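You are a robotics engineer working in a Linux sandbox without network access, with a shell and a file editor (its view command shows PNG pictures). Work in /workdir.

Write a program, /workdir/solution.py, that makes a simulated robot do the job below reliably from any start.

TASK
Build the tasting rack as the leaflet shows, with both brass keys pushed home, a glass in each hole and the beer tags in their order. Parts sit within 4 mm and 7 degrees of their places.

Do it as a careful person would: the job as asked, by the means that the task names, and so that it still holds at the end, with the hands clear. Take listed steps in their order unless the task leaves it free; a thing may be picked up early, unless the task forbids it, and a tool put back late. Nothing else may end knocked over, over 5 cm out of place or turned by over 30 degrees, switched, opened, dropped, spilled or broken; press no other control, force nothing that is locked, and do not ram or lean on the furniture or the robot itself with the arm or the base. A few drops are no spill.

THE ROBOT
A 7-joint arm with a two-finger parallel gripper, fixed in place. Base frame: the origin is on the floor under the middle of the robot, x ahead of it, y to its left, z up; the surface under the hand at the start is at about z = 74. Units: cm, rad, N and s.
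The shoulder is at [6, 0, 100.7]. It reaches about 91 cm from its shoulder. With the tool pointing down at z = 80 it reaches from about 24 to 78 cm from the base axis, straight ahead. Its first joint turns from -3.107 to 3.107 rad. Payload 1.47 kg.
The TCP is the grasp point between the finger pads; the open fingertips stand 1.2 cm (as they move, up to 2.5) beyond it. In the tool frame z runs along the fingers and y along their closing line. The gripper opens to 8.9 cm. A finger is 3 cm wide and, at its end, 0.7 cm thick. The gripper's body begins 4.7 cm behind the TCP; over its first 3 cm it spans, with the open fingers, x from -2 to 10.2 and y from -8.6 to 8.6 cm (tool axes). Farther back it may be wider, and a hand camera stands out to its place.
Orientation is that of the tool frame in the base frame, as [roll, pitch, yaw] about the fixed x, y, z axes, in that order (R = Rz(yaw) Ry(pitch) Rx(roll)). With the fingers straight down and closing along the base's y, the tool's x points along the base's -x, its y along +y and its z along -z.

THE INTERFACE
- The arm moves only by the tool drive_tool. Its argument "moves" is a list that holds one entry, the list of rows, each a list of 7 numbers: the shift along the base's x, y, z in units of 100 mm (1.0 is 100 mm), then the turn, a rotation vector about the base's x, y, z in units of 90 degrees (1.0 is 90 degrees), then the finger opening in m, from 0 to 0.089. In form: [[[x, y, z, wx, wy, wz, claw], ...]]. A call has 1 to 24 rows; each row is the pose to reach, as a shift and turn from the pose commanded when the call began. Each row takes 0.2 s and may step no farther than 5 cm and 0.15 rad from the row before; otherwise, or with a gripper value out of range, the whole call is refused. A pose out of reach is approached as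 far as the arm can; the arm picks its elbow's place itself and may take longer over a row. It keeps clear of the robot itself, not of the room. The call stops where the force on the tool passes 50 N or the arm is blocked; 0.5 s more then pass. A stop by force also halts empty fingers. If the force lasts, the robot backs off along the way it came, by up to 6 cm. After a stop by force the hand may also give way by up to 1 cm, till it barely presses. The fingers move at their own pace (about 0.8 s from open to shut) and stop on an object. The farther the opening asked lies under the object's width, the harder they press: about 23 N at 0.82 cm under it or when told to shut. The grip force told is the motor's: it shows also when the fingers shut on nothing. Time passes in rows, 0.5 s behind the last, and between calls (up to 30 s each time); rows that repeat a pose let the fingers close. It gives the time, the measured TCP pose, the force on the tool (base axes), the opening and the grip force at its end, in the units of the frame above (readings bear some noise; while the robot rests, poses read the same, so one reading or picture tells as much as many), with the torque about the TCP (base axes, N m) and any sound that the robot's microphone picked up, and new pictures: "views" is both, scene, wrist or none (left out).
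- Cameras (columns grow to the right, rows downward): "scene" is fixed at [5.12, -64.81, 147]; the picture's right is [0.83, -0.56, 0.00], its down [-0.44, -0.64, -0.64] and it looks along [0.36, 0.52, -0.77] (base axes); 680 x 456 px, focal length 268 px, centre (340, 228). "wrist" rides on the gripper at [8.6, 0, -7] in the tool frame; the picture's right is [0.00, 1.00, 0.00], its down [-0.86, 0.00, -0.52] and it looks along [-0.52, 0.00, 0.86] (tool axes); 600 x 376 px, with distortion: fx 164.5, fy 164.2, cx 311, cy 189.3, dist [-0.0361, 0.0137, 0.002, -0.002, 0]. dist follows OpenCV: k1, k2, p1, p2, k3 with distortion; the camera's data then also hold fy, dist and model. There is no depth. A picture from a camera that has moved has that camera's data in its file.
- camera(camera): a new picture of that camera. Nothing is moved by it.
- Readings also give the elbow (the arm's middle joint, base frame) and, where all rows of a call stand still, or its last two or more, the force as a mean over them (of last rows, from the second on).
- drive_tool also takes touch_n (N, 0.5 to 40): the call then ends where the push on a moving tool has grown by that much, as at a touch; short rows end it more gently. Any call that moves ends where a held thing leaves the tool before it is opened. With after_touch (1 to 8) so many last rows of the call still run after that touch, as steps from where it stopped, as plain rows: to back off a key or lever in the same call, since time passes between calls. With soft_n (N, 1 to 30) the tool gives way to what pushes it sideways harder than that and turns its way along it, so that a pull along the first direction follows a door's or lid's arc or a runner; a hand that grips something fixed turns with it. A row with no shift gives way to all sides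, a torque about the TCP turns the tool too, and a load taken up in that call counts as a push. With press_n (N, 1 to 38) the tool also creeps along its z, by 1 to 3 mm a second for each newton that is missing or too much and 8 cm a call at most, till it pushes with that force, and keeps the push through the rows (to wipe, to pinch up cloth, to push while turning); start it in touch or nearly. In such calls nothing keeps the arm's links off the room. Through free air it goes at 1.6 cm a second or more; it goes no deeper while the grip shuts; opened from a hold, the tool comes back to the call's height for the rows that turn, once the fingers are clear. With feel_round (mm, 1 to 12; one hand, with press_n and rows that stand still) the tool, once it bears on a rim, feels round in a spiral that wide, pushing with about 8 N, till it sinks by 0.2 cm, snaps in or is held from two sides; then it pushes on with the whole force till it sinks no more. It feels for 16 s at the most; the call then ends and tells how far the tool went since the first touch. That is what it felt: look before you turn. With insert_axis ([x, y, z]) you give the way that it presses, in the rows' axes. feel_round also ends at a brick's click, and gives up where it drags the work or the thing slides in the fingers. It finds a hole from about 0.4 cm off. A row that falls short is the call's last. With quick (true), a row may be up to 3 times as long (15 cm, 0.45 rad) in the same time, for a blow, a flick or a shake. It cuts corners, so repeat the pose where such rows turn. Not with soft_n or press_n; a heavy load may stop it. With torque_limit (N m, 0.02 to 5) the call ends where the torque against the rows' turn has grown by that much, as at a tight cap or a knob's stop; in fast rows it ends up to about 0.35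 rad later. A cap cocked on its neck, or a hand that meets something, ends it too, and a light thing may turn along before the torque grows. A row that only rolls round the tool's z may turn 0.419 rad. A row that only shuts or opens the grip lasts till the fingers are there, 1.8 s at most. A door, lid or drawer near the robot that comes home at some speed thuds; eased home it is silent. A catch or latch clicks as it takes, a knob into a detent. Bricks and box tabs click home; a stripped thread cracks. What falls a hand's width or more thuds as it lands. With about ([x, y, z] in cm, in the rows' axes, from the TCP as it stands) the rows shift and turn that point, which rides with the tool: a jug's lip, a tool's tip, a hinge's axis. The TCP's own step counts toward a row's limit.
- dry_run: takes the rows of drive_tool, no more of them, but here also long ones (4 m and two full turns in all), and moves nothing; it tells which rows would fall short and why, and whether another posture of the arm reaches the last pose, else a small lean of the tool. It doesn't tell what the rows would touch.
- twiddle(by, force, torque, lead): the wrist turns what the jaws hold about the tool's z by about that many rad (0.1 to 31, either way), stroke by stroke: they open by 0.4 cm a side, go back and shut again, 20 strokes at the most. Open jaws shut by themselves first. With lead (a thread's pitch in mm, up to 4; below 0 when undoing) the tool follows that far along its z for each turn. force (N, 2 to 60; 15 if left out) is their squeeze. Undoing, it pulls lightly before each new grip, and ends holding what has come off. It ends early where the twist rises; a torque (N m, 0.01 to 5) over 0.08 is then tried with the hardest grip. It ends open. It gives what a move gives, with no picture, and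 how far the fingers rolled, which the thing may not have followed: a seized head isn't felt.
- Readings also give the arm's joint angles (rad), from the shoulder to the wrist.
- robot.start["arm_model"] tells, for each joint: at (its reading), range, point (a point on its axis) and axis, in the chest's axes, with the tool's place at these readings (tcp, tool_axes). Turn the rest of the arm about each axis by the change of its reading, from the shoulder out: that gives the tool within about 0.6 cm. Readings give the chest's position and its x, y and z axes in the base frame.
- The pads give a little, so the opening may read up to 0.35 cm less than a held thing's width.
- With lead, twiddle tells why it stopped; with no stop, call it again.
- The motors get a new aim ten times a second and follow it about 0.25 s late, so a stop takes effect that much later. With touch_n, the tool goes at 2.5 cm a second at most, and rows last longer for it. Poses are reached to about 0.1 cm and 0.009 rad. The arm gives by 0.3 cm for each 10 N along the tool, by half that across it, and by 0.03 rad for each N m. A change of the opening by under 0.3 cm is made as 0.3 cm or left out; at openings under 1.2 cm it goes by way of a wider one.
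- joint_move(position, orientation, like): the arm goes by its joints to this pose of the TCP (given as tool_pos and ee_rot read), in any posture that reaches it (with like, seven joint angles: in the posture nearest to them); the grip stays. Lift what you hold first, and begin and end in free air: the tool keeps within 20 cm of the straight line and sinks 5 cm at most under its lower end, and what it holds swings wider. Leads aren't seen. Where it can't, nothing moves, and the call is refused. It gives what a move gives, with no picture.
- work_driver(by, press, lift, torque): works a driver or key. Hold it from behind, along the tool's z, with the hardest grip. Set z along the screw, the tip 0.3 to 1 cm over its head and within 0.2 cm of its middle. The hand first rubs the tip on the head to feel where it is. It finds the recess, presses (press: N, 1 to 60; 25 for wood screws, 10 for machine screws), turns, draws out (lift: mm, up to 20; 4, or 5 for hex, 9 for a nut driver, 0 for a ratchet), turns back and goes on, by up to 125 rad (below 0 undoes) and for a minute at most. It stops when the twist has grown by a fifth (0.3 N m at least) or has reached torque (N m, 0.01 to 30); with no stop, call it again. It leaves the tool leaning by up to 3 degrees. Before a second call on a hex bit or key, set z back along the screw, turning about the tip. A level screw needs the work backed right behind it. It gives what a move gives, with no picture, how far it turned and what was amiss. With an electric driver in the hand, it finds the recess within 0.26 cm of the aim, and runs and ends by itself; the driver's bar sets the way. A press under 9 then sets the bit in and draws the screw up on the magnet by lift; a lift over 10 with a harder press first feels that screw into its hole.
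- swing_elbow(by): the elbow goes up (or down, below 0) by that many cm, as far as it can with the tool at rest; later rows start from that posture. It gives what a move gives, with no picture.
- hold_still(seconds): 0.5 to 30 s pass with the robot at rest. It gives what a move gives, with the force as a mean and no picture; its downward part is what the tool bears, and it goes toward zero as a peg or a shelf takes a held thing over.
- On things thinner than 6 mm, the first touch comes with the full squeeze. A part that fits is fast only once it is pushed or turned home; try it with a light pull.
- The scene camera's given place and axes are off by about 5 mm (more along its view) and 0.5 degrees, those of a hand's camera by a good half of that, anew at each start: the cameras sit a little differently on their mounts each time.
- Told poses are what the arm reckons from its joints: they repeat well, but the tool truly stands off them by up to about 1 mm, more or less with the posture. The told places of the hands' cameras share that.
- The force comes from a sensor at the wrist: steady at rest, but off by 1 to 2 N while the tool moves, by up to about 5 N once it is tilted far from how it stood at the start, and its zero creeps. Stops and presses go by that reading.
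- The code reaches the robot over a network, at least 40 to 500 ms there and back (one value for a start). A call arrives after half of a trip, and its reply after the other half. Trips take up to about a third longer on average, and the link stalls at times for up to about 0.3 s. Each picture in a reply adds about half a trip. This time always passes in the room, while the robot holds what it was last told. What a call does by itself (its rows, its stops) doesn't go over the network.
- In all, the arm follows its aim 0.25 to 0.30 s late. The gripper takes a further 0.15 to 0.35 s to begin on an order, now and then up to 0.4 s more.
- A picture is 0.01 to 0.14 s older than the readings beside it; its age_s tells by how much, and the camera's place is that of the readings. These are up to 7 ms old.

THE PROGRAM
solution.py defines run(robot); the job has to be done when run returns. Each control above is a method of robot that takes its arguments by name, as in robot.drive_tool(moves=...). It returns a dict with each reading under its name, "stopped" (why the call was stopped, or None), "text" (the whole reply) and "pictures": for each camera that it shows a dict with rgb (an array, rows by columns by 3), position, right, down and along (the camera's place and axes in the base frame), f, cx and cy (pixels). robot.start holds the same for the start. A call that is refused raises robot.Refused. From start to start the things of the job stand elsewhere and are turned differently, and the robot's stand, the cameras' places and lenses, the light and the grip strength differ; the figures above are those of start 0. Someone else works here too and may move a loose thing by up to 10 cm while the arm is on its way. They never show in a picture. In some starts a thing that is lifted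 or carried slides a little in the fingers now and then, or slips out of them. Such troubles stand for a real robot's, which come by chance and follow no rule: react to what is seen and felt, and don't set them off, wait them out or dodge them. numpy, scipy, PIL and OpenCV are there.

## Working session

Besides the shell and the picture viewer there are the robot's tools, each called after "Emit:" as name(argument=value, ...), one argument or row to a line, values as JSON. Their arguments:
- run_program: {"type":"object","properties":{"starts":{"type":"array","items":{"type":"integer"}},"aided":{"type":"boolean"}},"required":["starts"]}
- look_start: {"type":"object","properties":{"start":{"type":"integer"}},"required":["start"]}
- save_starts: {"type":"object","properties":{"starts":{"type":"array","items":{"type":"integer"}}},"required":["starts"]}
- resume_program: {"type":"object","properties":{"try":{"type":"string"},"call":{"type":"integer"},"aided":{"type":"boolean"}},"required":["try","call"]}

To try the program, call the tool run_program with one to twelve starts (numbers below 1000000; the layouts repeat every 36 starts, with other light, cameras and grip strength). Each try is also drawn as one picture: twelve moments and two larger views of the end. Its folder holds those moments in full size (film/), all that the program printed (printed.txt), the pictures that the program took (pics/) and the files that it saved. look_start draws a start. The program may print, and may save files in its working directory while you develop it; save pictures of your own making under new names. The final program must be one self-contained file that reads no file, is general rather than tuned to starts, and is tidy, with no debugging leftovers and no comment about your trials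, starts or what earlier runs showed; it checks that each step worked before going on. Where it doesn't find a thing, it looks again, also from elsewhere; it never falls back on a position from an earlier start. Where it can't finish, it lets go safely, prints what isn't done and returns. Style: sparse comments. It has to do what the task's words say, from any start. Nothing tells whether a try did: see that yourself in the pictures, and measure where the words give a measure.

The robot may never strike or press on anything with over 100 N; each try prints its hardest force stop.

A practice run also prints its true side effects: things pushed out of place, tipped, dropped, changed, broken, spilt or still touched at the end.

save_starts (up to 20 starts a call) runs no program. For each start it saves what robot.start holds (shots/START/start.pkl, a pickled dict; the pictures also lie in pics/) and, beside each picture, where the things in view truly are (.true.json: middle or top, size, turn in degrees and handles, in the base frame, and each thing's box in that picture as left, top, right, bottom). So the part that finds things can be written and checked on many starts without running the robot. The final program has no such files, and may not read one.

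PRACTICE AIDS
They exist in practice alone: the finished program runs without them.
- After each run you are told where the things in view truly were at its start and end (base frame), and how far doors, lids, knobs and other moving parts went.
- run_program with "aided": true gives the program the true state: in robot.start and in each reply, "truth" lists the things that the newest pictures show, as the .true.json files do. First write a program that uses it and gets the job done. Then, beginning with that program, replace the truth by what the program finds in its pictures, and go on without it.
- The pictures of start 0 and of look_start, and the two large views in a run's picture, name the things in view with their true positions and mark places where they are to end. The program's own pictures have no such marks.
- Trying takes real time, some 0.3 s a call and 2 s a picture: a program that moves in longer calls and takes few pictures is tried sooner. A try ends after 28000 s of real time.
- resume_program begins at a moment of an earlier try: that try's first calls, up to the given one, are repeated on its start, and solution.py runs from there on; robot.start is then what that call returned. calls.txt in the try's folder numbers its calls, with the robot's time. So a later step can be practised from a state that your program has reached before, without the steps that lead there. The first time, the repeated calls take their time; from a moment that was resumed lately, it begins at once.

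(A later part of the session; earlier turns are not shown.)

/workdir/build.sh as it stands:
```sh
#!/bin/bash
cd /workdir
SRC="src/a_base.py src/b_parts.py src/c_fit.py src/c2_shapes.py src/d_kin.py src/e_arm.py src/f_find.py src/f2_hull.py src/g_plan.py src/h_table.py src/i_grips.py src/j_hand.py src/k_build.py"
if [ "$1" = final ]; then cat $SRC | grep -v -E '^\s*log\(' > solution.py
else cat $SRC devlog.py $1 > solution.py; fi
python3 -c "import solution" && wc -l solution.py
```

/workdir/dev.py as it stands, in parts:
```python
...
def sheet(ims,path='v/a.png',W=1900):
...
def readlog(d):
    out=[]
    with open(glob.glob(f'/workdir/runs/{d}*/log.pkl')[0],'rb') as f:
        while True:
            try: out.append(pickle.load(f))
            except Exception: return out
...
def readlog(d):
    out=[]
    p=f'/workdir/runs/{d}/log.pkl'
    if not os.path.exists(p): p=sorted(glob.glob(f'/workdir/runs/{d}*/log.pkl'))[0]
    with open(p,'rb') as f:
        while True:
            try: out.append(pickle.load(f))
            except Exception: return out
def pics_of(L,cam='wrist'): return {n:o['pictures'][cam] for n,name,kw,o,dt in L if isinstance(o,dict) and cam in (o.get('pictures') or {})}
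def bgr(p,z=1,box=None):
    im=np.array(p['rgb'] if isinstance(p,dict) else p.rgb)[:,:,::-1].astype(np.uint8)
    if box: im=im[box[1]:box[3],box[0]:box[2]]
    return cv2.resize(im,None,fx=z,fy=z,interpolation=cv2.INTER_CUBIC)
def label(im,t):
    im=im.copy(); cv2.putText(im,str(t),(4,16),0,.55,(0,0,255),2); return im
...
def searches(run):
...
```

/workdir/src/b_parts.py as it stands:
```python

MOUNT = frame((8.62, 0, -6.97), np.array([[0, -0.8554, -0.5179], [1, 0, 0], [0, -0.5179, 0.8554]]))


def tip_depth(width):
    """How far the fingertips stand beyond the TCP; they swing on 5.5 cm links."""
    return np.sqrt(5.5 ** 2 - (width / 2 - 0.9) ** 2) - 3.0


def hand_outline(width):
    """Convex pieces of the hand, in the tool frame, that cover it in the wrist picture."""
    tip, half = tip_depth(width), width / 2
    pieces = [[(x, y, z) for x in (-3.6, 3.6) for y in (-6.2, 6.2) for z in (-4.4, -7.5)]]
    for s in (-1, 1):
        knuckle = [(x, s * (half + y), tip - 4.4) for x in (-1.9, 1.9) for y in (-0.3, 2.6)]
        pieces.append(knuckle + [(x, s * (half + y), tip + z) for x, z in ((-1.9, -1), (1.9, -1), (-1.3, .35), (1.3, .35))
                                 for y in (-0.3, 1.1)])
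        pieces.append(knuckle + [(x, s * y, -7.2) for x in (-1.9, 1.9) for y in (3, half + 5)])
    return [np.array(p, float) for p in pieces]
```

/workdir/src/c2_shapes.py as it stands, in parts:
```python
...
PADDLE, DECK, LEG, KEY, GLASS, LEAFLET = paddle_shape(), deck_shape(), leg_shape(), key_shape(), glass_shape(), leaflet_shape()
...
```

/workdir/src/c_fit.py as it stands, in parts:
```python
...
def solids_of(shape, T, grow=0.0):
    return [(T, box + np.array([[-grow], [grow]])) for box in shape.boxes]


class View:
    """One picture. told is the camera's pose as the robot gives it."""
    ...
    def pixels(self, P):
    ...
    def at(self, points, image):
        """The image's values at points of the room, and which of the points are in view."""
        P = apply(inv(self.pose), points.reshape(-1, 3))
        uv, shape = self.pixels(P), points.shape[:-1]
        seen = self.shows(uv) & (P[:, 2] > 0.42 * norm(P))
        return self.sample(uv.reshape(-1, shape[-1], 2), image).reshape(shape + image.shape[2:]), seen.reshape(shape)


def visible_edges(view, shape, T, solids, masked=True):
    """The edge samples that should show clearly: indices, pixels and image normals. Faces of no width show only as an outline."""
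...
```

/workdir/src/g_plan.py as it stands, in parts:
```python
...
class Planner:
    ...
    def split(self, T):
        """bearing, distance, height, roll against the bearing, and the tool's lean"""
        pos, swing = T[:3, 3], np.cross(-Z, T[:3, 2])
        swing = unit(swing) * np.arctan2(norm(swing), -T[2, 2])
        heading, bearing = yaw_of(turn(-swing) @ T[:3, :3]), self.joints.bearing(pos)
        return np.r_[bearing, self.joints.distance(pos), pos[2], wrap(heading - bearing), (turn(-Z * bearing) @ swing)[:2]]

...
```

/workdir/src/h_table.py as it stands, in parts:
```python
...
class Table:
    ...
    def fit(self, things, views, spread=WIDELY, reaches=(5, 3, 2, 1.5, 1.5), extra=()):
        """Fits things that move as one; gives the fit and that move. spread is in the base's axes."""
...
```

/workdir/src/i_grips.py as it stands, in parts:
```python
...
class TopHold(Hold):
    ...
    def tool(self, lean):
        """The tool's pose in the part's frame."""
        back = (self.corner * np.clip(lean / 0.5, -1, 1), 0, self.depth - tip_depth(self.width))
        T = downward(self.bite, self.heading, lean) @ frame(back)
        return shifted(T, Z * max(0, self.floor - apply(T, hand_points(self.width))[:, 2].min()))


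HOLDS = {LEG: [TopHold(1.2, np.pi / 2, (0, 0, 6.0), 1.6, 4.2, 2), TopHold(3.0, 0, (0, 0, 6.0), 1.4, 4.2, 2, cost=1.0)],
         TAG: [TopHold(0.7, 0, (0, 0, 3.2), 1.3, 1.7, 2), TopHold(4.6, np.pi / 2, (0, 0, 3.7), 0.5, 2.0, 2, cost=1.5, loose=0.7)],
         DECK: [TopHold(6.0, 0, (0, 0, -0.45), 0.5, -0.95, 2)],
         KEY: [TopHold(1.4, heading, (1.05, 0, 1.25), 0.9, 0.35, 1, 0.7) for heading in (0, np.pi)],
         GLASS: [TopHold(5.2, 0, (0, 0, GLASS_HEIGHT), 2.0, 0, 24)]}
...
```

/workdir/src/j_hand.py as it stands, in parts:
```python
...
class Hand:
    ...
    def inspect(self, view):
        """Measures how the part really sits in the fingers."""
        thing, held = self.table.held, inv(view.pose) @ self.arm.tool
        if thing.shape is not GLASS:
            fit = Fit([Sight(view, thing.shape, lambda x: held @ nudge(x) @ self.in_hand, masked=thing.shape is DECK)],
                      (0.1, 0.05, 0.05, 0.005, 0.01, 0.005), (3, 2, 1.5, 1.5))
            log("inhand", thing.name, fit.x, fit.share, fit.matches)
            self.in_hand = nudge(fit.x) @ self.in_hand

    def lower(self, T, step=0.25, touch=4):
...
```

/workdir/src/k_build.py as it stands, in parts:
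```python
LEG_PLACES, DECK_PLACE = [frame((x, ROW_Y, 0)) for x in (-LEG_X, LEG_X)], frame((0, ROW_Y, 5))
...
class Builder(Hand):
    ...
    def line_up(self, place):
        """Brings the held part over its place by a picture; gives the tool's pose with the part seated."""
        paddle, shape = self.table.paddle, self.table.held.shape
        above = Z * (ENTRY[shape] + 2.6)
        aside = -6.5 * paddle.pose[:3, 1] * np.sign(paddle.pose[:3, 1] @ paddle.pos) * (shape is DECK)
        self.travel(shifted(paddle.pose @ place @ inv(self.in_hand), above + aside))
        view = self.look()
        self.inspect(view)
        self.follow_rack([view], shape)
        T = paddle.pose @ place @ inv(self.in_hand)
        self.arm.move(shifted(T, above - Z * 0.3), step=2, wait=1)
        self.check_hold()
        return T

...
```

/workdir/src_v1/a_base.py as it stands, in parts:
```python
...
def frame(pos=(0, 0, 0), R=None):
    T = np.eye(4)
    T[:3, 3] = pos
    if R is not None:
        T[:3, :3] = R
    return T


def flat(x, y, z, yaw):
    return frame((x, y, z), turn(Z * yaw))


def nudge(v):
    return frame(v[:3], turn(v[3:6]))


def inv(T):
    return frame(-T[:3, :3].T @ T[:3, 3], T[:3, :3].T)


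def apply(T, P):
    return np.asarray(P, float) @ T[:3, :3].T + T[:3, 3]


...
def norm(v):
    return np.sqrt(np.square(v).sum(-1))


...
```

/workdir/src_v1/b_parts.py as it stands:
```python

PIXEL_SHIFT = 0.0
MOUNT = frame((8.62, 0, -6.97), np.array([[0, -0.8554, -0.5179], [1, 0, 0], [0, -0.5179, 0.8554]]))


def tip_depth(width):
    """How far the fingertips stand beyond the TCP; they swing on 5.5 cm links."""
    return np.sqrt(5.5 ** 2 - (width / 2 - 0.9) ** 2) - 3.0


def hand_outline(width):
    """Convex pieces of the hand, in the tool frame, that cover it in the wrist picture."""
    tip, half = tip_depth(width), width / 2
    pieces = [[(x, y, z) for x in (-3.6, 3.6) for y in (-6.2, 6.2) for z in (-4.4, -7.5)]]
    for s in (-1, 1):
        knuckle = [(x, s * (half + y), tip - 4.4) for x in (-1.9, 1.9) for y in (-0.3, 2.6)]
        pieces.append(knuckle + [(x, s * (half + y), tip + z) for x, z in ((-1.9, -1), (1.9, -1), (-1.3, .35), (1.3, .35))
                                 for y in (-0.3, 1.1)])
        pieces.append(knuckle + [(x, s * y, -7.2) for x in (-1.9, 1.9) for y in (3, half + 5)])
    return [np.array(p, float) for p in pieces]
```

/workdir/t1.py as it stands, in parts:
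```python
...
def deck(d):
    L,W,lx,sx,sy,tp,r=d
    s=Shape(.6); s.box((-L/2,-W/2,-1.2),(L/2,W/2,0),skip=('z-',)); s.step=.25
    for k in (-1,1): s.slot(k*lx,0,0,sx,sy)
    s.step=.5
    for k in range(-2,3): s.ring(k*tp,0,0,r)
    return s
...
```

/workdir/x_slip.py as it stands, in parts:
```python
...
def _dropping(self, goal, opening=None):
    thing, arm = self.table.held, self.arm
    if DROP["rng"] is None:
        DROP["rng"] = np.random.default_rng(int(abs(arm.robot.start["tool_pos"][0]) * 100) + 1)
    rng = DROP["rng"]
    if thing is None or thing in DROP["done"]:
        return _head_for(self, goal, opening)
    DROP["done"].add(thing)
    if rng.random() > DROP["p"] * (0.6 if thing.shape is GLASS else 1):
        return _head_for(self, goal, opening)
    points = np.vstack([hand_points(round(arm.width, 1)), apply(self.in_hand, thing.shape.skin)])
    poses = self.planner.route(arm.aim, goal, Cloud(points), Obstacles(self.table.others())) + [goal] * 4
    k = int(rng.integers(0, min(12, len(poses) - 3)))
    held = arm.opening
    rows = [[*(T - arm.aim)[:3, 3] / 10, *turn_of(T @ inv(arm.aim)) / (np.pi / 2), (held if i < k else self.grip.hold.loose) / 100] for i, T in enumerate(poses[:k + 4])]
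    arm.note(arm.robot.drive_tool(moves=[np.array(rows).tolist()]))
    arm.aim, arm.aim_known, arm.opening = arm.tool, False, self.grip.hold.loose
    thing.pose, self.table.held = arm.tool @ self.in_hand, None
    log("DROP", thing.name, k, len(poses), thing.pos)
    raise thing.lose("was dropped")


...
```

```bash
cd /workdir; export OMP_NUM_THREADS=1; python3 - <<'E'
exec(open('/workdir/dev.py').read())
P=pics_of(readlog('017_start29'))[91]
for lean in (0,.15,-.15):
  for aside in (6.5,8,9.5,11,13):
    G=HOLDS[DECK][0].tool(lean); pad=flat(50,0,76.1,0); deck=pad@frame((0,2-aside,5+6.35))
    v=View(P,6.0); v.pose=deck@G@MOUNT; b=inv(v.pose); out=[]
    T=[(PADDLE,pad)]+[(LEG,pad@p) for p in LEG_PLACES]
    for s,p in T:
        idx,_,_=visible_edges(v,s,b@p,solids_of(DECK,b@deck,.1)+[x for s2,p2 in T if p2 is not p for x in solids_of(s2,b@p2)]); out.append((len(idx),int((np.abs(s.T[idx,0])<.5).sum())))
    print(lean,aside,out)
E
```

```text
0 6.5 [(38, 0), (2, 2), (0, 0)]
0 8 [(40, 0), (4, 4), (0, 0)]
0 9.5 [(42, 0), (1, 0), (0, 0)]
0 11 [(44, 0), (0, 0), (0, 0)]
0 13 [(47, 0), (0, 0), (0, 0)]
0.15 6.5 [(46, 6), (0, 0), (9, 9)]
0.15 8 [(53, 11), (0, 0), (9, 9)]
0.15 9.5 [(58, 14), (0, 0), (12, 12)]
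0.15 11 [(60, 15), (0, 0), (17, 17)]
0.15 13 [(119, 15), (0, 0), (16, 16)]
-0.15 6.5 [(39, 0), (0, 0), (0, 0)]
-0.15 8 [(41, 0), (0, 0), (0, 0)]
-0.15 9.5 [(42, 0), (0, 0), (0, 0)]
-0.15 11 [(45, 0), (0, 0), (0, 0)]
-0.15 13 [(48, 0), (0, 0), (0, 0)]
```

```bash
cd /workdir; export OMP_NUM_THREADS=1; grep 'pick deck' runs/017_start29/notes.txt; python3 - <<'E'
exec(open('/workdir/dev.py').read())
P=pics_of(readlog('017_start29'))[91]
for lean in (-.3,-.45):
  for aside in (6.5,8,10,13,16):
    G=HOLDS[DECK][0].tool(lean); pad=flat(50,0,76.1,0); deck=pad@frame((0,2-aside,5+6.35))
    v=View(P,6.0); v.pose=deck@G@MOUNT; b=inv(v.pose); out=[]
    T=[(PADDLE,pad)]+[(LEG,pad@p) for p in LEG_PLACES]
    for s,p in T:
        idx,_,_=visible_edges(v,s,b@p,solids_of(DECK,b@deck,.1)+[x for s2,p2 in T if p2 is not p for x in solids_of(s2,b@p2)]); out.append((len(idx),int((np.abs(s.T[idx,0])<.5).sum())))
    print(lean,aside,out)
E
grep -h 'pick deck' runs/01[4-7]*/notes.txt | awk '{print $(NF-2), $(NF-1), $NF}' | tr '\n' ';'; awk '$1>=85 && $1<=135' runs/017_start29/notes.txt | grep -v -E 'fit' | cut -c1-140
```

```text
82 pick deck [26.51   5.188 75.189] 1.191 6.0 [ 0.279 21.373 76.659  1.25  -0.427  0.142]
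111 pick deck [43.975 46.988 75.2  ] 2.774 6.0 [ 0.891 60.422 76.333 -0.891 -0.    -0.   ]
-0.3 6.5 [(41, 0), (0, 0), (0, 0)]
-0.3 8 [(42, 0), (0, 0), (0, 0)]
-0.3 10 [(46, 0), (0, 0), (0, 0)]
-0.3 13 [(53, 4), (22, 22), (0, 0)]
-0.3 16 [(140, 22), (52, 47), (0, 0)]
-0.45 6.5 [(0, 0), (0, 0), (0, 0)]
-0.45 8 [(0, 0), (0, 0), (0, 0)]
-0.45 10 [(47, 0), (14, 14), (0, 0)]
-0.45 13 [(56, 10), (28, 23), (0, 0)]
-0.45 16 [(60, 17), (53, 41), (0, 0)]
-0. -0. ];-0. 0. ];0. -0. ];-0. 0. ];0. -0. ];-0. -0. ];-0. 0. ];0. 0.15 ];0. 0.15 ];-0. -0. ];-0. -0. ];-0. 0. ];-0. -0. ];0. 0. ];0. -0. ];-1.259 0.286 0.092];-1.26 0.286 0.092];0. -0. ];0. -0. ];0. 0. ];1.813 0.291 0.072];0. -0. ];-0. 0. ];0. -0. ];0. -0. ];-0. 0. ];1.25 -0.427 0.142];-0. -0. ];0. -0. ];0. 0. ];-0.34 0. -0.089];87 grip 5.99 [-0.4 -0.3  1.7] (np.float64(0.07102725908495329), np.float64(0.0017404638751646806))
88 lift 5.99 [-0.2 -0.3 -1. ] None
90 travel 28 [-0.29  34.172 88.932 -1.319  0.436  0.112] [-0.353 -0.168 -0.175  2.466  0.419  1.094  0.845] None
91 inhand deck [-0.019  0.009 -0.028  0.001  0.003  0.001] 0.94 221
91 TROUBLE the rack is not where it was None
92 travel 22 [ 0.882 60.893 79.636 -0.881  0.349  0.288] [0.565 0.995 0.356 1.082 0.024 1.417 0.808] None
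93 inhand deck [-0.005 -0.003 -0.007 -0.001 -0.    -0.   ] 0.898 211
95 lower [-0.049  0.065 -0.032] [ 0.1 -0.3  0.6] stopped in row 17: the force o
100 travel 30 [ -0.743  54.    106.      0.      0.     -0.45 ] [-0.511 -0.12  -0.225  2.065 -0.035  0.75   0.019] None
102 travel 7 [ -1.043  42.    106.      0.      0.     -0.1  ] [-0.714 -0.297 -0.284  2.091 -0.096  1.237  0.079] None
104 travel 10 [ -0.243  38.    106.      0.     -0.     -0.3  ] [-0.307 -0.581  0.047  2.395  0.042  1.028 -0.033] None
106 travel 9 [  0.357  48.    106.      0.      0.     -0.35 ] [ 0.002 -0.278  0.319  2.161  0.12   0.902 -0.087] None
108 travel 9 [ 0.165 31.421 96.     0.     0.     0.   ] [-0.084 -0.548  0.22   2.552  0.124  1.131 -0.112] None
110 travel 9 [-0.58  37.281 96.     0.     0.     0.   ] [-0.475 -0.319 -0.101  2.384 -0.035  1.075  0.023] None
111 check leg False
111 check leg False
111 pick deck [43.975 46.988 75.2  ] 2.774 6.0 [ 0.891 60.422 76.333 -0.891 -0.    -0.   ]
113 travel 26 [ 0.891 60.422 80.833 -0.891 -0.    -0.   ] [ 0.513  0.689  0.471  1.618 -0.365  0.929  1.115] None
117 grip 5.99 [ 0.1 -0.2  0. ] (np.float64(0.08999676087882327), np.float64(0.005654213557021816))
118 lift 5.99 [ 0.  -0.2 -1.2] None
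119 travel 22 [-0.272 34.074 88.581 -1.335 -0.    -0.   ] [-0.339 -0.326  0.065  2.62   0.03   0.846  1.307] None
120 inhand deck [-0.024  0.001  0.022  0.001 -0.005 -0.001] 0.874 118
123 lower [ 0.042 -0.018  0.023] [-0.2 -0.2 -0.2] stopped in row 2: the force on
126 confirm deck True 0.011 0.002
126 pick key [ 59.757 -53.479  74.   ] 0.69 1.4 [-0.78  76.797 77.104  0.182  0.054 -0.295]
127 travel 15 [-0.784 75.489 89.403  0.185  0.055 -0.295] [-0.812  0.902  0.024  1.     0.047  0.948 -0.223] None
129 travel 4 [-0.784 75.489 81.403  0.185  0.055 -0.295] [-0.81   0.981  0.023  1.096  0.054  0.768 -0.236] None
133 grip 1.41 [ 0.2 -0.1  0.1] (np.float64(0.04909543432385593), np.float64(0.003169073802913533))
134 lift 1.41 [-0.2 -0.1 -0.4] None
```

```bash
cd /workdir; python3 - <<'E'
p='/workdir/src/k_build.py'; s=open(p).read()
s=s.replace("aside = -6.5 * paddle","aside = -11 * paddle")
open(p,'w').write(s)
p='/workdir/src/j_hand.py'; s=open(p).read()
s=s.replace('''        """Measures how the part really sits in the fingers."""''','''        """Measures how the part really sits in the fingers; a leg or tag, seen edge on, shows only larger shifts."""''')
s=s.replace("""            self.in_hand = nudge(fit.x) @ self.in_hand
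""","""            if thing.shape in (DECK, KEY) or norm(fit.x[:3]) > 0.14:
                self.in_hand = nudge(fit.x) @ self.in_hand
""")
open(p,'w').write(s)
E
sed -i 's/default_rng(int(abs(arm.robot.start\["tool_pos"\]\[0\]) \* 100) + 1)/default_rng(int(abs(arm.robot.start["tool_pos"][0]) * 100) + 2)/' x_slip.py; ./build.sh x_slip.py
```

```text
1934 solution.py
```

Emit:
run_program(
  starts=[32,34,35,37,40,41,50,53],
  aided=true,
)

```text
start 32: the program ran to its end; ended at 1082 s after 482 calls; force stops 0; side effects: none; picture: runs/018_start32/film.png
truly, at the start (base frame, cm): flight paddle middle [53.7, 6.0, 75.1], turned -103.0 degrees; rack leg middle [37.4, 48.4, 78.9], turned -67.0 degrees; brass key middle [44.8, -22.1, 74.9], turned -129.0 degrees; rack leg middle [46.6, 52.4, 78.9], turned -67.0 degrees; brass key middle [29.5, -1.9, 74.9], turned 102.0 degrees; glass deck middle [36.2, 14.3, 74.6], turned -88.0 degrees; flight glass middle [35.8, -31.2, 78.8], turned 0.0 degrees; pilsner tag middle [48.6, 45.7, 76.6], turned -67.0 degrees; flight glass middle [40.6, -40.5, 78.8], turned 77.0 degrees; wheat tag middle [37.1, 40.7, 76.6], turned -67.0 degrees; flight glass middle [75.4, -22.0, 78.8], turned -75.0 degrees; pale ale tag middle [52.5, 47.4, 76.6], turned -67.0 degrees; flight glass middle [58.3, -34.5, 78.8], turned 72.0 degrees; amber tag middle [40.9, 42.3, 76.6], turned -67.0 degrees; flight glass middle [37.6, -12.8, 78.8], turned 28.0 degrees; stout tag middle [44.8, 44.0, 76.6], turned -67.0 degrees
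truly, at the end (base frame, cm): flight paddle middle [53.7, 6.0, 75.1], turned -103.0 degrees; rack leg middle [52.5, -8.2, 79.4], turned -103.0 degrees; brass key middle [52.5, -8.4, 82.0], turned -103.0 degrees; rack leg middle [60.2, 25.7, 79.4], turned -103.0 degrees; brass key middle [60.3, 26.0, 82.0], turned 77.0 degrees; glass deck middle [56.4, 8.8, 80.5], turned 77.0 degrees; flight glass middle [35.8, -31.2, 78.8], turned 0.0 degrees; pilsner tag middle [52.9, 22.3, 77.0], turned -103.0 degrees; flight glass middle [40.6, -40.5, 78.8], turned 77.0 degrees; wheat tag middle [51.5, 16.3, 77.0], turned 77.0 degrees; flight glass middle [75.4, -22.0, 78.8], turned -75.0 degrees; pale ale tag middle [50.2, 10.3, 77.0], turned -103.0 degrees; flight glass middle [58.3, -34.5, 78.8], turned 72.0 degrees; amber tag middle [48.8, 4.2, 77.0], turned 77.0 degrees; flight glass middle [37.6, -12.8, 78.8], turned 28.0 degrees; stout tag middle [55.6, 19.6, 76.4], turned -127.0 degrees
Trouble: the key was dropped
Trouble: the wheat tag was dropped
Trouble: the amber tag was dropped
Trouble: the stout tag was dropped
Trouble: the stout tag cannot be reached
Trouble: the stout tag cannot be reached
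Trouble: the stout tag cannot be reached
Trouble: the stout tag cannot be reached
Trouble: the stout tag cannot be reached
Not done: stout tag, glass, glass, glass, glass, glass

start 34: the program ran to its end; ended at 346 s after 127 calls; force stops 0; side effects: none; picture: runs/018_start34/film.png
truly, at the start (base frame, cm): flight paddle middle [47.3, 32.9, 75.1], turned -51.0 degrees; rack leg middle [21.9, 62.7, 78.9], turned -49.0 degrees; brass key middle [68.2, -15.0, 74.9], turned 50.0 degrees; rack leg middle [29.4, 69.2, 78.9], turned -49.0 degrees; brass key middle [31.6, 19.6, 74.9], turned 115.0 degrees; glass deck middle [36.8, 24.4, 74.6], turned -44.0 degrees; flight glass middle [61.6, -2.2, 78.8], turned -127.0 degrees; pilsner tag middle [33.4, 63.4, 76.6], turned -49.0 degrees; flight glass middle [80.8, 0.7, 78.8], turned 71.0 degrees; wheat tag middle [23.9, 55.2, 76.6], turned -49.0 degrees; flight glass middle [73.8, 18.5, 78.8], turned -167.0 degrees; pale ale tag middle [36.6, 66.2, 76.6], turned -49.0 degrees; flight glass middle [70.8, 4.6, 78.8], turned -2.0 degrees; amber tag middle [27.1, 57.9, 76.6], turned -49.0 degrees; flight glass middle [51.6, -0.7, 78.8], turned -31.0 degrees; stout tag middle [30.2, 60.7, 76.6], turned -49.0 degrees
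truly, at the end (base frame, cm): flight paddle middle [47.3, 32.9, 75.1], turned -51.0 degrees; rack leg middle [21.9, 62.7, 78.9], turned -49.0 degrees; brass key middle [68.2, -15.0, 74.9], turned 50.0 degrees; rack leg middle [41.5, 62.4, 75.5], turned -39.0 degrees; brass key middle [31.6, 19.6, 74.9], turned 115.0 degrees; glass deck middle [36.8, 24.4, 74.6], turned -44.0 degrees; flight glass middle [61.6, -2.2, 78.8], turned -127.0 degrees; pilsner tag middle [33.4, 63.4, 76.6], turned -49.0 degrees; flight glass middle [80.8, 0.7, 78.8], turned 71.0 degrees; wheat tag middle [23.9, 55.2, 76.6], turned -49.0 degrees; flight glass middle [73.8, 18.5, 78.8], turned -167.0 degrees; pale ale tag middle [36.5, 66.3, 76.6], turned -49.0 degrees; flight glass middle [70.8, 4.6, 78.8], turned -2.0 degrees; amber tag middle [27.1, 57.9, 76.6], turned -49.0 degrees; flight glass middle [51.6, -0.7, 78.8], turned -31.0 degrees; stout tag middle [30.2, 60.7, 76.6], turned -49.0 degrees
Trouble: the leg was dropped
Trouble: the leg cannot be reached
Trouble: the leg cannot be reached
Trouble: the leg cannot be reached
Trouble: the leg cannot be reached
Trouble: the leg cannot be reached
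Not done: leg, leg, deck, key, key, pilsner tag, wheat tag, pale ale tag, amber tag, stout tag, glass, glass, glass, glass, glass

start 35: the program ran to its end; ended at 803 s after 379 calls; force stops 0; side effects: none; picture: runs/018_start35/film.png
truly, at the start (base frame, cm): flight paddle middle [52.1, 31.8, 75.1], turned 140.0 degrees; rack leg middle [9.6, 49.4, 78.9], turned -19.0 degrees; brass key middle [51.7, -3.0, 74.9], turned 162.0 degrees; rack leg middle [12.8, 58.9, 78.9], turned -19.0 degrees; brass key middle [72.2, -4.5, 74.9], turned -161.0 degrees; glass deck middle [35.3, 21.0, 74.6], turned -39.0 degrees; flight glass middle [65.6, -11.9, 78.8], turned 53.0 degrees; pilsner tag middle [19.2, 55.8, 76.6], turned -19.0 degrees; flight glass middle [85.0, -1.5, 78.8], turned -166.0 degrees; wheat tag middle [15.1, 43.9, 76.6], turned -19.0 degrees; flight glass middle [58.3, 7.2, 78.8], turned -116.0 degrees; pale ale tag middle [20.5, 59.8, 76.6], turned -19.0 degrees; flight glass middle [77.9, 3.2, 78.8], turned -130.0 degrees; amber tag middle [16.5, 47.9, 76.6], turned -19.0 degrees; flight glass middle [87.3, 19.6, 78.8], turned 50.0 degrees; stout tag middle [17.8, 51.9, 76.6], turned -19.0 degrees
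truly, at the end (base frame, cm): flight paddle middle [52.1, 31.8, 75.0], turned 140.0 degrees; rack leg middle [40.0, 39.2, 79.4], turned 140.0 degrees; rack leg middle [66.7, 17.0, 79.4], turned 140.0 degrees; brass key middle [39.8, 39.4, 82.0], turned 140.0 degrees; glass deck middle [53.4, 28.2, 80.5], turned -40.0 degrees; flight glass middle [48.6, 32.2, 80.9], turned 43.0 degrees; pilsner tag middle [67.0, 25.2, 77.0], turned 140.0 degrees; flight glass middle [58.1, 24.2, 80.9], turned 170.0 degrees; wheat tag middle [62.2, 29.1, 77.0], turned 140.0 degrees; flight glass middle [43.9, 36.1, 80.9], turned -156.0 degrees; pale ale tag middle [57.4, 33.1, 77.0], turned 140.0 degrees; flight glass middle [53.2, 28.2, 80.9], turned -155.0 degrees; amber tag middle [52.7, 37.0, 77.0], turned 140.0 degrees; flight glass middle [62.9, 20.2, 80.9], turned 11.0 degrees; stout tag middle [47.9, 41.0, 77.0], turned 140.0 degrees; slotted block middle [15.0, 52.9, 74.8], turned -19.0 degrees
Trouble: the leg was dropped
Trouble: the key was dropped

start 37: the program ran to its end; ended at 858 s after 332 calls; force stops 0; side effects: none; picture: runs/018_start37/film.png
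truly, at the start (base frame, cm): flight paddle middle [62.9, -8.5, 75.1], turned -85.0 degrees; rack leg middle [54.4, 32.3, 78.9], turned -105.0 degrees; brass key middle [49.9, -47.2, 74.9], turned 15.0 degrees; rack leg middle [64.0, 29.8, 78.9], turned -105.0 degrees; brass key middle [40.6, -39.3, 74.9], turned -6.0 degrees; glass deck middle [49.4, -4.9, 74.6], turned -89.0 degrees; flight glass middle [48.0, -30.2, 78.8], turned -52.0 degrees; pilsner tag middle [61.4, 23.2, 76.6], turned -105.0 degrees; flight glass middle [58.4, -42.8, 78.8], turned 36.0 degrees; wheat tag middle [49.3, 26.5, 76.6], turned -105.0 degrees; flight glass middle [49.7, -38.9, 78.8], turned 26.0 degrees; pale ale tag middle [65.5, 22.1, 76.6], turned -105.0 degrees; flight glass middle [79.5, -32.8, 78.8], turned 54.0 degrees; amber tag middle [53.3, 25.4, 76.6], turned -105.0 degrees; flight glass middle [42.9, -51.0, 78.8], turned 73.0 degrees; stout tag middle [57.4, 24.3, 76.6], turned -105.0 degrees
truly, at the end (base frame, cm): flight paddle middle [62.9, -8.5, 75.1], turned -85.0 degrees; rack leg middle [66.2, -22.4, 79.4], turned -85.0 degrees; brass key middle [49.5, -39.0, 76.4], turned 88.0 degrees; rack leg middle [63.0, 12.3, 79.4], turned -85.0 degrees; glass deck middle [64.6, -5.1, 80.5], turned 95.0 degrees; flight glass middle [48.0, -30.2, 78.8], turned -52.0 degrees; pilsner tag middle [61.4, 23.2, 76.6], turned -105.0 degrees; flight glass middle [58.4, -42.8, 78.8], turned 36.0 degrees; wheat tag middle [49.3, 26.5, 76.6], turned -105.0 degrees; flight glass middle [49.4, -38.7, 78.8], turned 20.0 degrees; pale ale tag middle [65.5, 22.1, 76.6], turned -105.0 degrees; flight glass middle [79.5, -32.8, 78.8], turned 54.0 degrees; amber tag middle [53.3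, 25.4, 76.6], turned -105.0 degrees; flight glass middle [42.9, -51.0, 78.8], turned 73.0 degrees; stout tag middle [57.4, 24.3, 76.6], turned -105.0 degrees
Trouble: the deck was dropped
Trouble: the key was dropped
Trouble: the key was dropped
Giving up: the key was not found
Not done: key, pilsner tag, wheat tag, pale ale tag, amber tag, stout tag, glass, glass, glass, glass, glass

start 40: the program ran to its end; ended at 1415 s after 623 calls; force stops 0; side effects: none; picture: runs/018_start40/film.png
truly, at the start (base frame, cm): flight paddle middle [56.4, 34.6, 75.1], turned -41.0 degrees; rack leg middle [25.5, 58.4, 78.9], turned -41.0 degrees; brass key middle [43.4, 16.4, 74.9], turned -112.0 degrees; rack leg middle [32.0, 65.9, 78.9], turned -41.0 degrees; brass key middle [55.4, 1.1, 74.9], turned 7.0 degrees; glass deck middle [43.4, 26.0, 74.6], turned -45.0 degrees; flight glass middle [70.0, -2.4, 78.8], turned 118.0 degrees; pilsner tag middle [36.8, 60.8, 76.6], turned -41.0 degrees; flight glass middle [86.5, -0.3, 78.8], turned 80.0 degrees; wheat tag middle [28.6, 51.2, 76.6], turned -41.0 degrees; flight glass middle [65.8, 4.9, 78.8], turned 132.0 degrees; pale ale tag middle [39.5, 63.9, 76.6], turned -41.0 degrees; flight glass middle [86.4, 21.3, 78.8], turned 79.0 degrees; amber tag middle [31.3, 54.4, 76.6], turned -41.0 degrees; flight glass middle [75.5, 11.1, 78.8], turned 78.0 degrees; stout tag middle [34.0, 57.6, 76.6], turned -41.0 degrees
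truly, at the end (base frame, cm): flight paddle middle [56.4, 34.6, 75.1], turned -41.0 degrees; rack leg middle [68.2, 26.8, 79.4], turned 139.0 degrees; brass key middle [68.4, 26.7, 82.0], turned -41.0 degrees; rack leg middle [42.2, 49.8, 79.4], turned 138.0 degrees; brass key middle [42.0, 50.0, 82.0], turned 138.0 degrees; glass deck middle [55.2, 38.3, 80.5], turned 138.0 degrees; flight glass middle [55.4, 38.3, 80.9], turned 106.0 degrees; pilsner tag middle [41.7, 41.7, 77.0], turned -41.0 degrees; flight glass middle [45.9, 46.7, 80.9], turned -171.0 degrees; wheat tag middle [46.3, 37.6, 77.0], turned 138.0 degrees; flight glass middle [59.9, 34.2, 80.9], turned 106.0 degrees; pale ale tag middle [51.0, 33.6, 77.0], turned -42.0 degrees; flight glass middle [93.9, 27.0, 78.8], turned 79.0 degrees; amber tag middle [55.6, 29.4, 77.0], turned -42.0 degrees; flight glass middle [50.7, 42.4, 80.9], turned 37.0 degrees; stout tag middle [60.3, 25.3, 77.0], turned 138.0 degrees
Trouble: the leg was dropped
Trouble: the leg was dropped
Trouble: the key was dropped
Trouble: the wheat tag was dropped
Trouble: the stout tag was dropped
Trouble: the glass has been moved
Trouble: the stout tag is out of place
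Trouble: the glass cannot be reached
Trouble: the glass cannot be reached
Trouble: the glass cannot be reached
Trouble: the glass cannot be reached
Trouble: the glass cannot be reached
Trouble: the glass cannot be reached
Not done: glass

start 41: the program ran to its end; ended at 537 s after 177 calls; force stops 0; side effects: none; picture: runs/018_start41/film.png
truly, at the start (base frame, cm): flight paddle middle [44.7, 38.6, 75.1], turned -44.0 degrees; rack leg middle [10.0, 68.6, 78.9], turned -41.0 degrees; brass key middle [59.3, 43.0, 74.9], turned 123.0 degrees; rack leg middle [16.6, 76.1, 78.9], turned -41.0 degrees; brass key middle [60.0, 5.2, 74.9], turned -36.0 degrees; glass deck middle [27.6, 35.7, 74.6], turned -40.0 degrees; flight glass middle [52.1, 10.5, 78.8], turned -63.0 degrees; pilsner tag middle [21.3, 70.9, 76.6], turned -41.0 degrees; flight glass middle [75.1, 32.4, 78.8], turned -80.0 degrees; wheat tag middle [13.0, 61.4, 76.6], turned -41.0 degrees; flight glass middle [64.5, 10.9, 78.8], turned 129.0 degrees; pale ale tag middle [24.1, 74.0, 76.6], turned -41.0 degrees; flight glass middle [44.7, 5.0, 78.8], turned 0.0 degrees; amber tag middle [15.8, 64.6, 76.6], turned -41.0 degrees; flight glass middle [68.2, 22.2, 78.8], turned 82.0 degrees; stout tag middle [18.6, 67.7, 76.6], turned -41.0 degrees
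truly, at the end (base frame, cm): flight paddle middle [44.7, 38.6, 75.1], turned -44.0 degrees; rack leg middle [10.0, 68.6, 78.9], turned -41.0 degrees; brass key middle [59.3, 43.0, 74.9], turned 123.0 degrees; rack leg middle [11.2, 67.5, 78.4], turned -36.0 degrees; brass key middle [60.0, 5.2, 74.9], turned -36.0 degrees; glass deck middle [27.6, 35.7, 74.6], turned -40.0 degrees; flight glass middle [52.1, 10.5, 78.8], turned -63.0 degrees; pilsner tag middle [21.3, 70.9, 76.6], turned -41.0 degrees; flight glass middle [75.1, 32.4, 78.8], turned -80.0 degrees; wheat tag middle [13.0, 61.4, 76.6], turned -41.0 degrees; flight glass middle [64.5, 10.9, 78.8], turned 129.0 degrees; pale ale tag middle [24.1, 74.0, 76.6], turned -41.0 degrees; flight glass middle [44.7, 5.0, 78.8], turned 0.0 degrees; amber tag middle [15.8, 64.6, 76.6], turned -41.0 degrees; flight glass middle [68.2, 22.2, 78.8], turned 82.0 degrees; stout tag middle [18.6, 67.7, 76.6], turned -41.0 degrees
Trouble: the leg was dropped
Giving up: the leg was not found
Not done: leg, leg, deck, key, key, pilsner tag, wheat tag, pale ale tag, amber tag, stout tag, glass, glass, glass, glass, glass

start 50: the program ran to its end; ended at 1004 s after 441 calls; force stops 0; side effects: none; picture: runs/018_start50/film.png
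truly, at the start (base frame, cm): flight paddle middle [50.9, -15.6, 75.1], turned -89.0 degrees; rack leg middle [53.4, 22.5, 78.9], turned -69.0 degrees; brass key middle [28.2, -31.0, 74.9], turned -148.0 degrees; rack leg middle [62.8, 26.1, 78.9], turned -69.0 degrees; brass key middle [41.2, -41.3, 74.9], turned 25.0 degrees; glass deck middle [38.4, -15.7, 74.6], turned 85.0 degrees; flight glass middle [38.1, -48.6, 78.8], turned 131.0 degrees; pilsner tag middle [64.5, 19.3, 76.6], turned -69.0 degrees; flight glass middle [46.3, -68.0, 78.8], turned -167.0 degrees; wheat tag middle [52.7, 14.8, 76.6], turned -69.0 degrees; flight glass middle [77.6, -45.7, 78.8], turned -116.0 degrees; pale ale tag middle [68.4, 20.7, 76.6], turned -69.0 degrees; flight glass middle [53.3, -47.5, 78.8], turned 74.0 degrees; amber tag middle [56.7, 16.3, 76.6], turned -69.0 degrees; flight glass middle [62.0, -39.1, 78.8], turned -95.0 degrees; stout tag middle [60.6, 17.8, 76.6], turned -69.0 degrees
truly, at the end (base frame, cm): flight paddle middle [50.9, -15.6, 75.1], turned -89.0 degrees; rack leg middle [53.0, -29.7, 79.4], turned 91.0 degrees; brass key middle [53.0, -29.9, 82.0], turned -89.0 degrees; rack leg middle [52.8, 5.1, 79.4], turned -90.0 degrees; brass key middle [52.8, 5.3, 82.0], turned 90.0 degrees; glass deck middle [52.9, -12.3, 80.5], turned 90.0 degrees; flight glass middle [38.1, -48.6, 78.8], turned 131.0 degrees; pilsner tag middle [46.4, 0.0, 77.0], turned -90.0 degrees; flight glass middle [46.3, -68.0, 78.8], turned -167.0 degrees; wheat tag middle [46.5, -6.2, 77.0], turned -89.0 degrees; flight glass middle [81.2, -38.1, 76.4], turned 165.0 degrees; pale ale tag middle [46.5, -12.4, 77.0], turned -90.0 degrees; flight glass middle [53.3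, -47.5, 78.8], turned 74.0 degrees; amber tag middle [46.6, -18.6, 77.0], turned 91.0 degrees; flight glass middle [62.0, -39.1, 78.8], turned -95.0 degrees; stout tag middle [46.7, -24.8, 77.0], turned -89.0 degrees
Trouble: the leg was dropped
Trouble: the leg was dropped
Trouble: the deck was dropped
Trouble: the wheat tag was dropped
Trouble: the amber tag was dropped
Trouble: the glass was dropped
Trouble: the glass cannot be reached
Trouble: the glass cannot be reached
Trouble: the glass cannot be reached
Trouble: the glass cannot be reached
Trouble: the glass cannot be reached
Not done: glass, glass, glass, glass, glass

start 53: the program ran to its end; ended at 1346 s after 646 calls; force stops 0; side effects: none; picture: runs/018_start53/film.png
truly, at the start (base frame, cm): flight paddle middle [38.5, -38.5, 75.1], turned -125.0 degrees; rack leg middle [64.5, -1.4, 78.9], turned -118.0 degrees; brass key middle [14.7, -58.4, 74.9], turned -73.0 degrees; rack leg middle [73.3, -6.1, 78.9], turned -118.0 degrees; brass key middle [3.2, -45.5, 74.9], turned -130.0 degrees; glass deck middle [25.8, -23.3, 74.6], turned -144.0 degrees; flight glass middle [1.6, -56.7, 78.8], turned -127.0 degrees; pilsner tag middle [69.3, -11.9, 76.6], turned -118.0 degrees; flight glass middle [4.3, -36.2, 78.8], turned 46.0 degrees; wheat tag middle [58.2, -5.9, 76.6], turned -118.0 degrees; flight glass middle [8.5, -49.4, 78.8], turned -30.0 degrees; pale ale tag middle [72.9, -13.9, 76.6], turned -118.0 degrees; flight glass middle [23.2, -73.4, 78.8], turned 11.0 degrees; amber tag middle [61.9, -7.9, 76.6], turned -118.0 degrees; flight glass middle [19.3, -64.2, 78.8], turned 149.0 degrees; stout tag middle [65.6, -9.9, 76.6], turned -118.0 degrees
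truly, at the end (base frame, cm): flight paddle middle [38.5, -38.5, 75.1], turned -125.0 degrees; rack leg middle [32.1, -51.2, 79.4], turned -125.0 degrees; brass key middle [32.0, -51.4, 82.0], turned -125.0 degrees; rack leg middle [52.0, -22.7, 79.4], turned -125.0 degrees; brass key middle [52.1, -22.4, 82.0], turned 55.0 degrees; glass deck middle [42.1, -36.9, 80.5], turned 55.0 degrees; flight glass middle [1.7, -56.8, 78.8], turned -128.0 degrees; pilsner tag middle [43.9, -23.1, 77.0], turned -125.0 degrees; flight glass middle [4.3, -36.2, 78.8], turned 46.0 degrees; wheat tag middle [40.3, -28.2, 77.0], turned 55.0 degrees; flight glass middle [8.5, -49.4, 78.8], turned -30.0 degrees; pale ale tag middle [36.8, -33.3, 77.0], turned -126.0 degrees; flight glass middle [49.2, -26.8, 80.9], turned 111.0 degrees; amber tag middle [33.3, -38.3, 77.0], turned 55.0 degrees; flight glass middle [15.0, -66.1, 76.3], turned -44.0 degrees; stout tag middle [29.7, -43.4, 77.0], turned 55.0 degrees
Trouble: the key was dropped
Trouble: the wheat tag was dropped
Trouble: the amber tag was dropped
Trouble: the stout tag was dropped
Trouble: the glass was dropped
Trouble: the glass is no longer where it was
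Not done: glass, glass, glass, glass
```

```bash
cd /workdir; export OMP_NUM_THREADS=1
cat > q24.py <<'E'
exec(open('dev.py').read())
def crop(v,p,r=70,z=3):
    uv=v.pixels(apply(inv(v.pose),[p]))[0].astype(int); im=np.pad(bgr(v),((200,200),(200,200),(0,0)))
    u,w=np.clip(uv+200,r,np.array(im.shape[1::-1])-r); return cv2.resize(im[w-r:w+r,u-r:u+r],None,fx=z,fy=z,interpolation=cv2.INTER_CUBIC)
if __name__=='__main__':
  ims=[]
  for a in sys.argv[1:]:
    run,n0=a.split(':')
    for n,table,thing,V,spot,t in searches(run):
        if n>=int(n0):
            p=np.array(t['centre']) if t else spot
            print(run,n,thing.name,t and (t['centre'],t['yaw'],t['tilt']))
            V=sorted(V,key=lambda v:-v.at(p[None],v.tint)[1][0]*1.)[:4]
            ims+=[label(crop(v,p,75,3),f'{run} {n}') for v in V]; break
  sheet(ims,W=1800)
E
for s in 32 34 37 41 50 53; do echo $s $(grep -E 'DROP' runs/018_start$s/notes.txt | tail -1); done; grep -v -E '^[0-9]+ (travel|fit|elbow|check|inhand|lift|first)' runs/018_start53/notes.txt | sed 's/np.float64//g' | cut -c1-130 | tail -42
```

```text
32 367 DROP stout tag 8 23 [51.477 10.722 84.724]
34 27 DROP leg 5 13 [35.533 50.338 79.626]
37 181 DROP key 5 22 [ 47.107 -30.305 87.6 ]
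41 27 DROP leg 2 15 [26.166 63.904 82.65 ]
50 340 DROP glass 1 26 [ 76.486 -44.857 93.767]
53 442 DROP glass 8 28 [ 16.677 -42.786 86.655]
452 locate glass 0.844 [ -0.408 -44.515  76.39 ] [0.957 0.288 0.039]
463 locate glass 0.864 [ -0.874 -44.604  76.493] [0.992 0.087 0.085]
468 pick glass [  3.753 -43.583  75.945] 3.507 4.8 [-1.727 45.206 77.861  1.945  0.018  0.007]
473 grip 4.67 [-1.  -0.3  0.6] ((0.04228873741155024), (0.006274271317138137))
479 lower [ 0.006 -0.104 -0.055] [-0.8 -0.1  1. ] stopped in row 17: the force o
482 pick glass [ 11.458 -69.152  75.946] 3.509 4.8 [-1.435 66.559 78.017  2.174  0.056  0.039]
485 TROUBLE the glass is no longer where it was None
497 locate glass 0.955 [ 14.554 -66.297  76.182] [0.014 0.998 0.053]
502 pick glass [ 11.101 -69.542  75.945] 3.509 4.8 [-1.442 66.84  78.017  2.196  0.055  0.04 ]
507 grip 4.64 [-0.7  0.1  0.6] ((0.05786703253878039), (0.005032176793447522))
512 lower [ 0.026  0.017 -0.013] [-0.9 -0.3  1. ] stopped in row 17: the force o
515 pick glass [ 11.502 -69.261  75.944] 3.509 4.8 [-1.435 66.621 78.009  2.188  0.055  0.039]
520 grip 4.64 [-0.9 -0.2  0.7] ((0.08020161633425282), (0.00559039478147662))
525 lower [ 0.013 -0.089 -0.   ] [-0.9 -0.5  1. ] stopped in row 17: the force o
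528 pick glass [ 11.554 -69.267  75.958] 3.509 4.8 [-1.435 66.617 78.017  2.191  0.053  0.038]
533 grip 4.64 [-0.7 -0.1  1. ] ((0.07847273362125798), (0.005369380056072627))
538 lower [ 0.029 -0.001 -0.06 ] [-0.8 -0.2  0.7] stopped in row 17: the force o
541 pick glass [ 11.507 -69.261  75.971] 3.509 4.8 [-1.435 66.611 78.023  2.189  0.052  0.037]
546 grip 4.64 [-1.1 -0.2  1. ] ((0.031115813301402798), (0.006193547156076697))
551 lower [ 0.003 -0.059 -0.027] [-1.  -0.4  1.1] stopped in row 17: the force o
554 pick glass [ 11.566 -69.192  75.982] 3.509 4.8 [-1.434 66.544 78.028  2.19   0.051  0.036]
559 grip 4.64 [-0.8 -0.1  0.8] ((0.022773656812223066), (0.0011884819420165376))
564 lower [-0.03  -0.023 -0.01 ] [-0.8 -0.5  0.8] stopped in row 17: the force o
567 pick glass [ 11.502 -69.263  75.998] 3.509 4.8 [-1.435 66.607 78.04   2.19   0.051  0.036]
572 grip 4.64 [-1.  -0.1  0.6] ((0.048376511128572275), (0.0018668562843872168))
577 lower [ 0.024 -0.064  0.023] [-0.9 -0.2  0.9] stopped in row 17: the force o
580 pick glass [ 11.518 -69.282  76.005] 3.509 4.8 [-1.435 66.624 78.044  2.191  0.05   0.036]
585 grip 4.64 [-0.9 -0.1  0.8] ((0.05638452651863846), (0.003303285007322421))
590 lower [-0.002  0.009 -0.052] [-0.7 -0.6  0.8] stopped in row 17: the force o
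593 pick glass [ 11.52  -69.272  76.011] 3.509 4.8 [-1.435 66.589 78.046  2.197  0.049  0.035]
598 grip 4.64 [-1.  -0.2  0.8] ((0.01910502776263737), (0.002620444826218953))
603 lower [ 0.065 -0.054 -0.046] [-1.  -0.6  0.7] stopped in row 17: the force o
606 pick glass [ 11.544 -69.275  76.021] 3.509 4.8 [-1.435 66.641 78.056  2.185  0.05   0.035]
611 grip 4.64 [-0.9 -0.3  0.9] ((0.07335431348972606), (0.001033831795512992))
616 lower [-0.006 -0.03   0.031] [-0.8 -0.3  0.9] stopped in row 17: the force o
619 pick glass [ 11.557 -69.227  76.018] 3.509 4.8 [-1.434 66.641 78.055  2.172  0.05   0.034]
624 grip 4.64 [-1.1 -0.3  0.6] ((0.03739234458586315), (0.0014653346520256856))
629 lower [ 0.008 -0.025 -0.001] [-1.  -0.4  0.7] stopped in row 17: the force o
632 pick glass [ 11.564 -69.216  76.017] 3.509 4.8 [-1.433 66.665 78.054  2.163  0.051  0.034]
637 grip 4.64 [-1.2 -0.3  0.6] ((0.06026240383633819), (0.003067830638408338))
642 lower [-0.017 -0.052  0.   ] [-1.1 -0.3  0.9] stopped in row 17: the force o
645 GAVE UP
```

```bash
cd /workdir; export OMP_NUM_THREADS=1; python3 q24.py 018_start32:367 018_start34:27 018_start41:27 018_start37:181; grep -h locate runs/018_start{32,34,41,37}/notes.txt | tail -32 | cut -c1-100 | awk '{k=$3 $4; c[k]++; if(c[k]<=9) print}' | tail -24
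```

```text
018_start32 378 stout tag ([55.6, 19.6, 76.4], -127.0, 90)
95 locate leg 0.405 [48.101 64.776 80.399] [1. 0. 0.]
108 locate leg 0.408 [  2.123 109.51   75.957] [ 1. -0. -0.]
120 locate leg 0.258 [ 7.152 94.685 84.166] [ 1. -0. -0.]
131 locate leg -0.21 [-26.654  33.7    77.314] [-0.485 -0.838  0.249]
142 locate leg 0.012 [ 6.04  46.208 85.014] [ 0.988  0.146 -0.058]
153 locate leg 0.098 [32.965 41.413 76.721] [ 0.51  -0.051  0.858]
164 locate leg 0.125 [63.314 52.223 82.374] [0. 0. 1.]
176 locate leg 0.074 [40.599 72.339 74.336] [ 1. -0.  0.]
72 locate deck 0.977 [41.027 -3.6   74.608] [ 0.    -0.003  1.   ]
112 locate key 1.132 [ 48.54  -18.478  74.684] [-0. -1. -0.]
125 locate key 1.142 [ 48.535 -18.459  74.705] [ 0. -1. -0.]
193 locate key -0.196 [ 33.043 -45.091  74.474] [ 0. -1. -0.]
204 locate key -0.272 [ 30.367 -46.955  75.448] [0.52  0.692 0.502]
215 locate key -0.195 [ 50.479 -44.515  74.559] [-0.  1.  0.]
227 locate key -0.258 [ 44.379 -28.462  74.685] [0. 1. 0.]
238 locate key -0.232 [ 19.248 -27.906  75.55 ] [-0. -0. -1.]
250 locate key 0.28 [ 49.538 -38.82   76.324] [0.5   0.278 0.82 ]
262 locate key -0.375 [ 42.078 -64.915  74.489] [0. 1. 0.]
273 locate key -0.362 [ 69.88  -47.643  75.393] [-0. -0. -1.]
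284 locate key 0.09 [ 57.636 -22.538  74.315] [ 0.083  0.284 -0.955]
296 locate key -0.188 [ 36.341 -11.817  74.598] [-0. -1. -0.]
308 locate key -0.003 [ 37.487 -79.534  74.672] [ 0.457 -0.145 -0.878]
320 locate key -0.181 [ 57.596 -70.645  75.522] [ 1.  0. -0.]
331 locate key -0.257 [ 31.564 -45.284  74.243] [-0.  1. -0.]Traceback (most recent call last):
  File "/workdir/q24.py", line 13, in <module>
    V=sorted(V,key=lambda v:-v.at(p[None],v.tint)[1][0]*1.)[:4]
      ~~~~~~^^^^^^^^^^^^^^^^^^^^^^^^^^^^^^^^^^^^^^^^^^^^^^^
  File "/workdir/q24.py", line 13, in <lambda>
    V=sorted(V,key=lambda v:-v.at(p[None],v.tint)[1][0]*1.)[:4]
                            ^^^^^^^^^^^^^^^^^^^^^^^^^^^
TypeError: The numpy boolean negative, the `-` operator, is not supported, use the `~` operator or the logical_not function instead.
```

View /workdir/v/a.png

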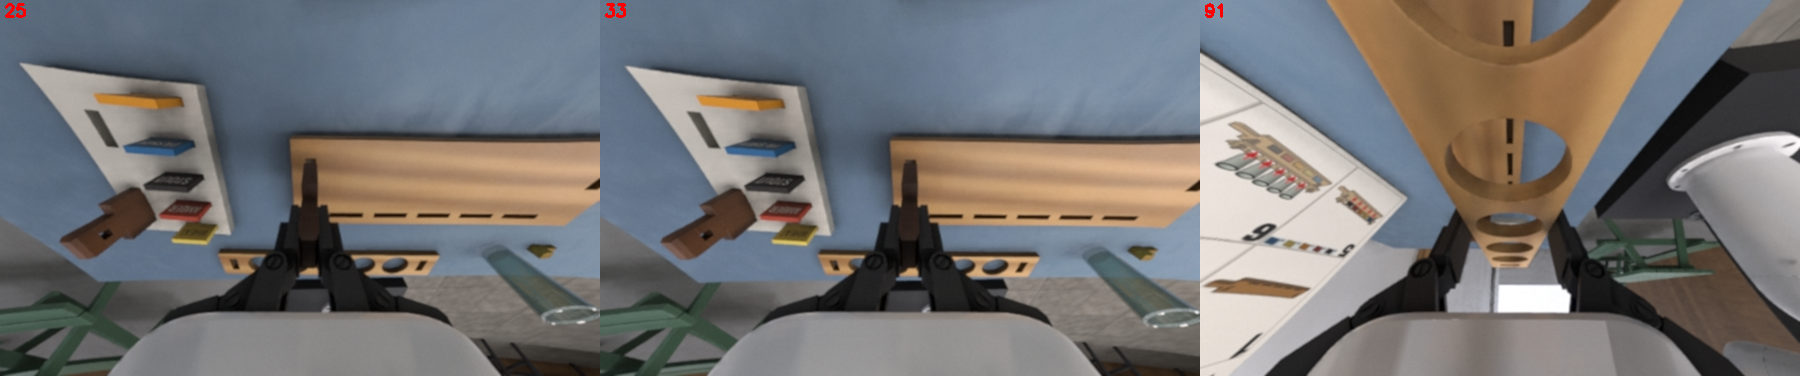

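```bash
cd /workdir; export OMP_NUM_THREADS=1; sed -i 's/key=lambda v:-v.at(p\[None\],v.tint)\[1\]\[0\]\*1\./key=lambda v:-float(v.at(p[None],v.tint)[1][0])/' q24.py; python3 q24.py 018_start32:367 018_start34:27 018_start41:27 018_start37:181; grep -h locate runs/018_start34/notes.txt | head -3;  grep -h locate runs/018_start41/notes.txt | head -5
```

```text
018_start32 378 stout tag ([55.6, 19.6, 76.4], -127.0, 90)
018_start34 38 leg ([41.5, 62.4, 75.5], -39.0, 90)
018_start41 38 leg ([11.2, 67.5, 78.4], -36.0, 90)
018_start37 193 key ([49.5, -39.0, 76.4], 88.0, 37)
38 locate leg 0.852 [41.507 62.434 75.475] [-0.942  0.335  0.026]
50 locate leg 0.943 [41.496 62.426 75.498] [-0.943  0.334  0.02 ]
66 locate leg 0.969 [41.514 62.416 75.489] [-0.943  0.333  0.005]
38 locate leg 0.045 [40.672 71.573 75.338] [-0.975 -0.136  0.179]
51 locate leg -0.001 [39.953 73.53  74.321] [-1.  0.  0.]
62 locate leg 0.135 [ 9.69  68.016 75.761] [-1. -0.  0.]
73 locate leg 0.495 [11.872 68.619 77.037] [-0. -0. -1.]
84 locate leg 0.378 [15.163 64.919 80.336] [-0. -0.  1.]
```

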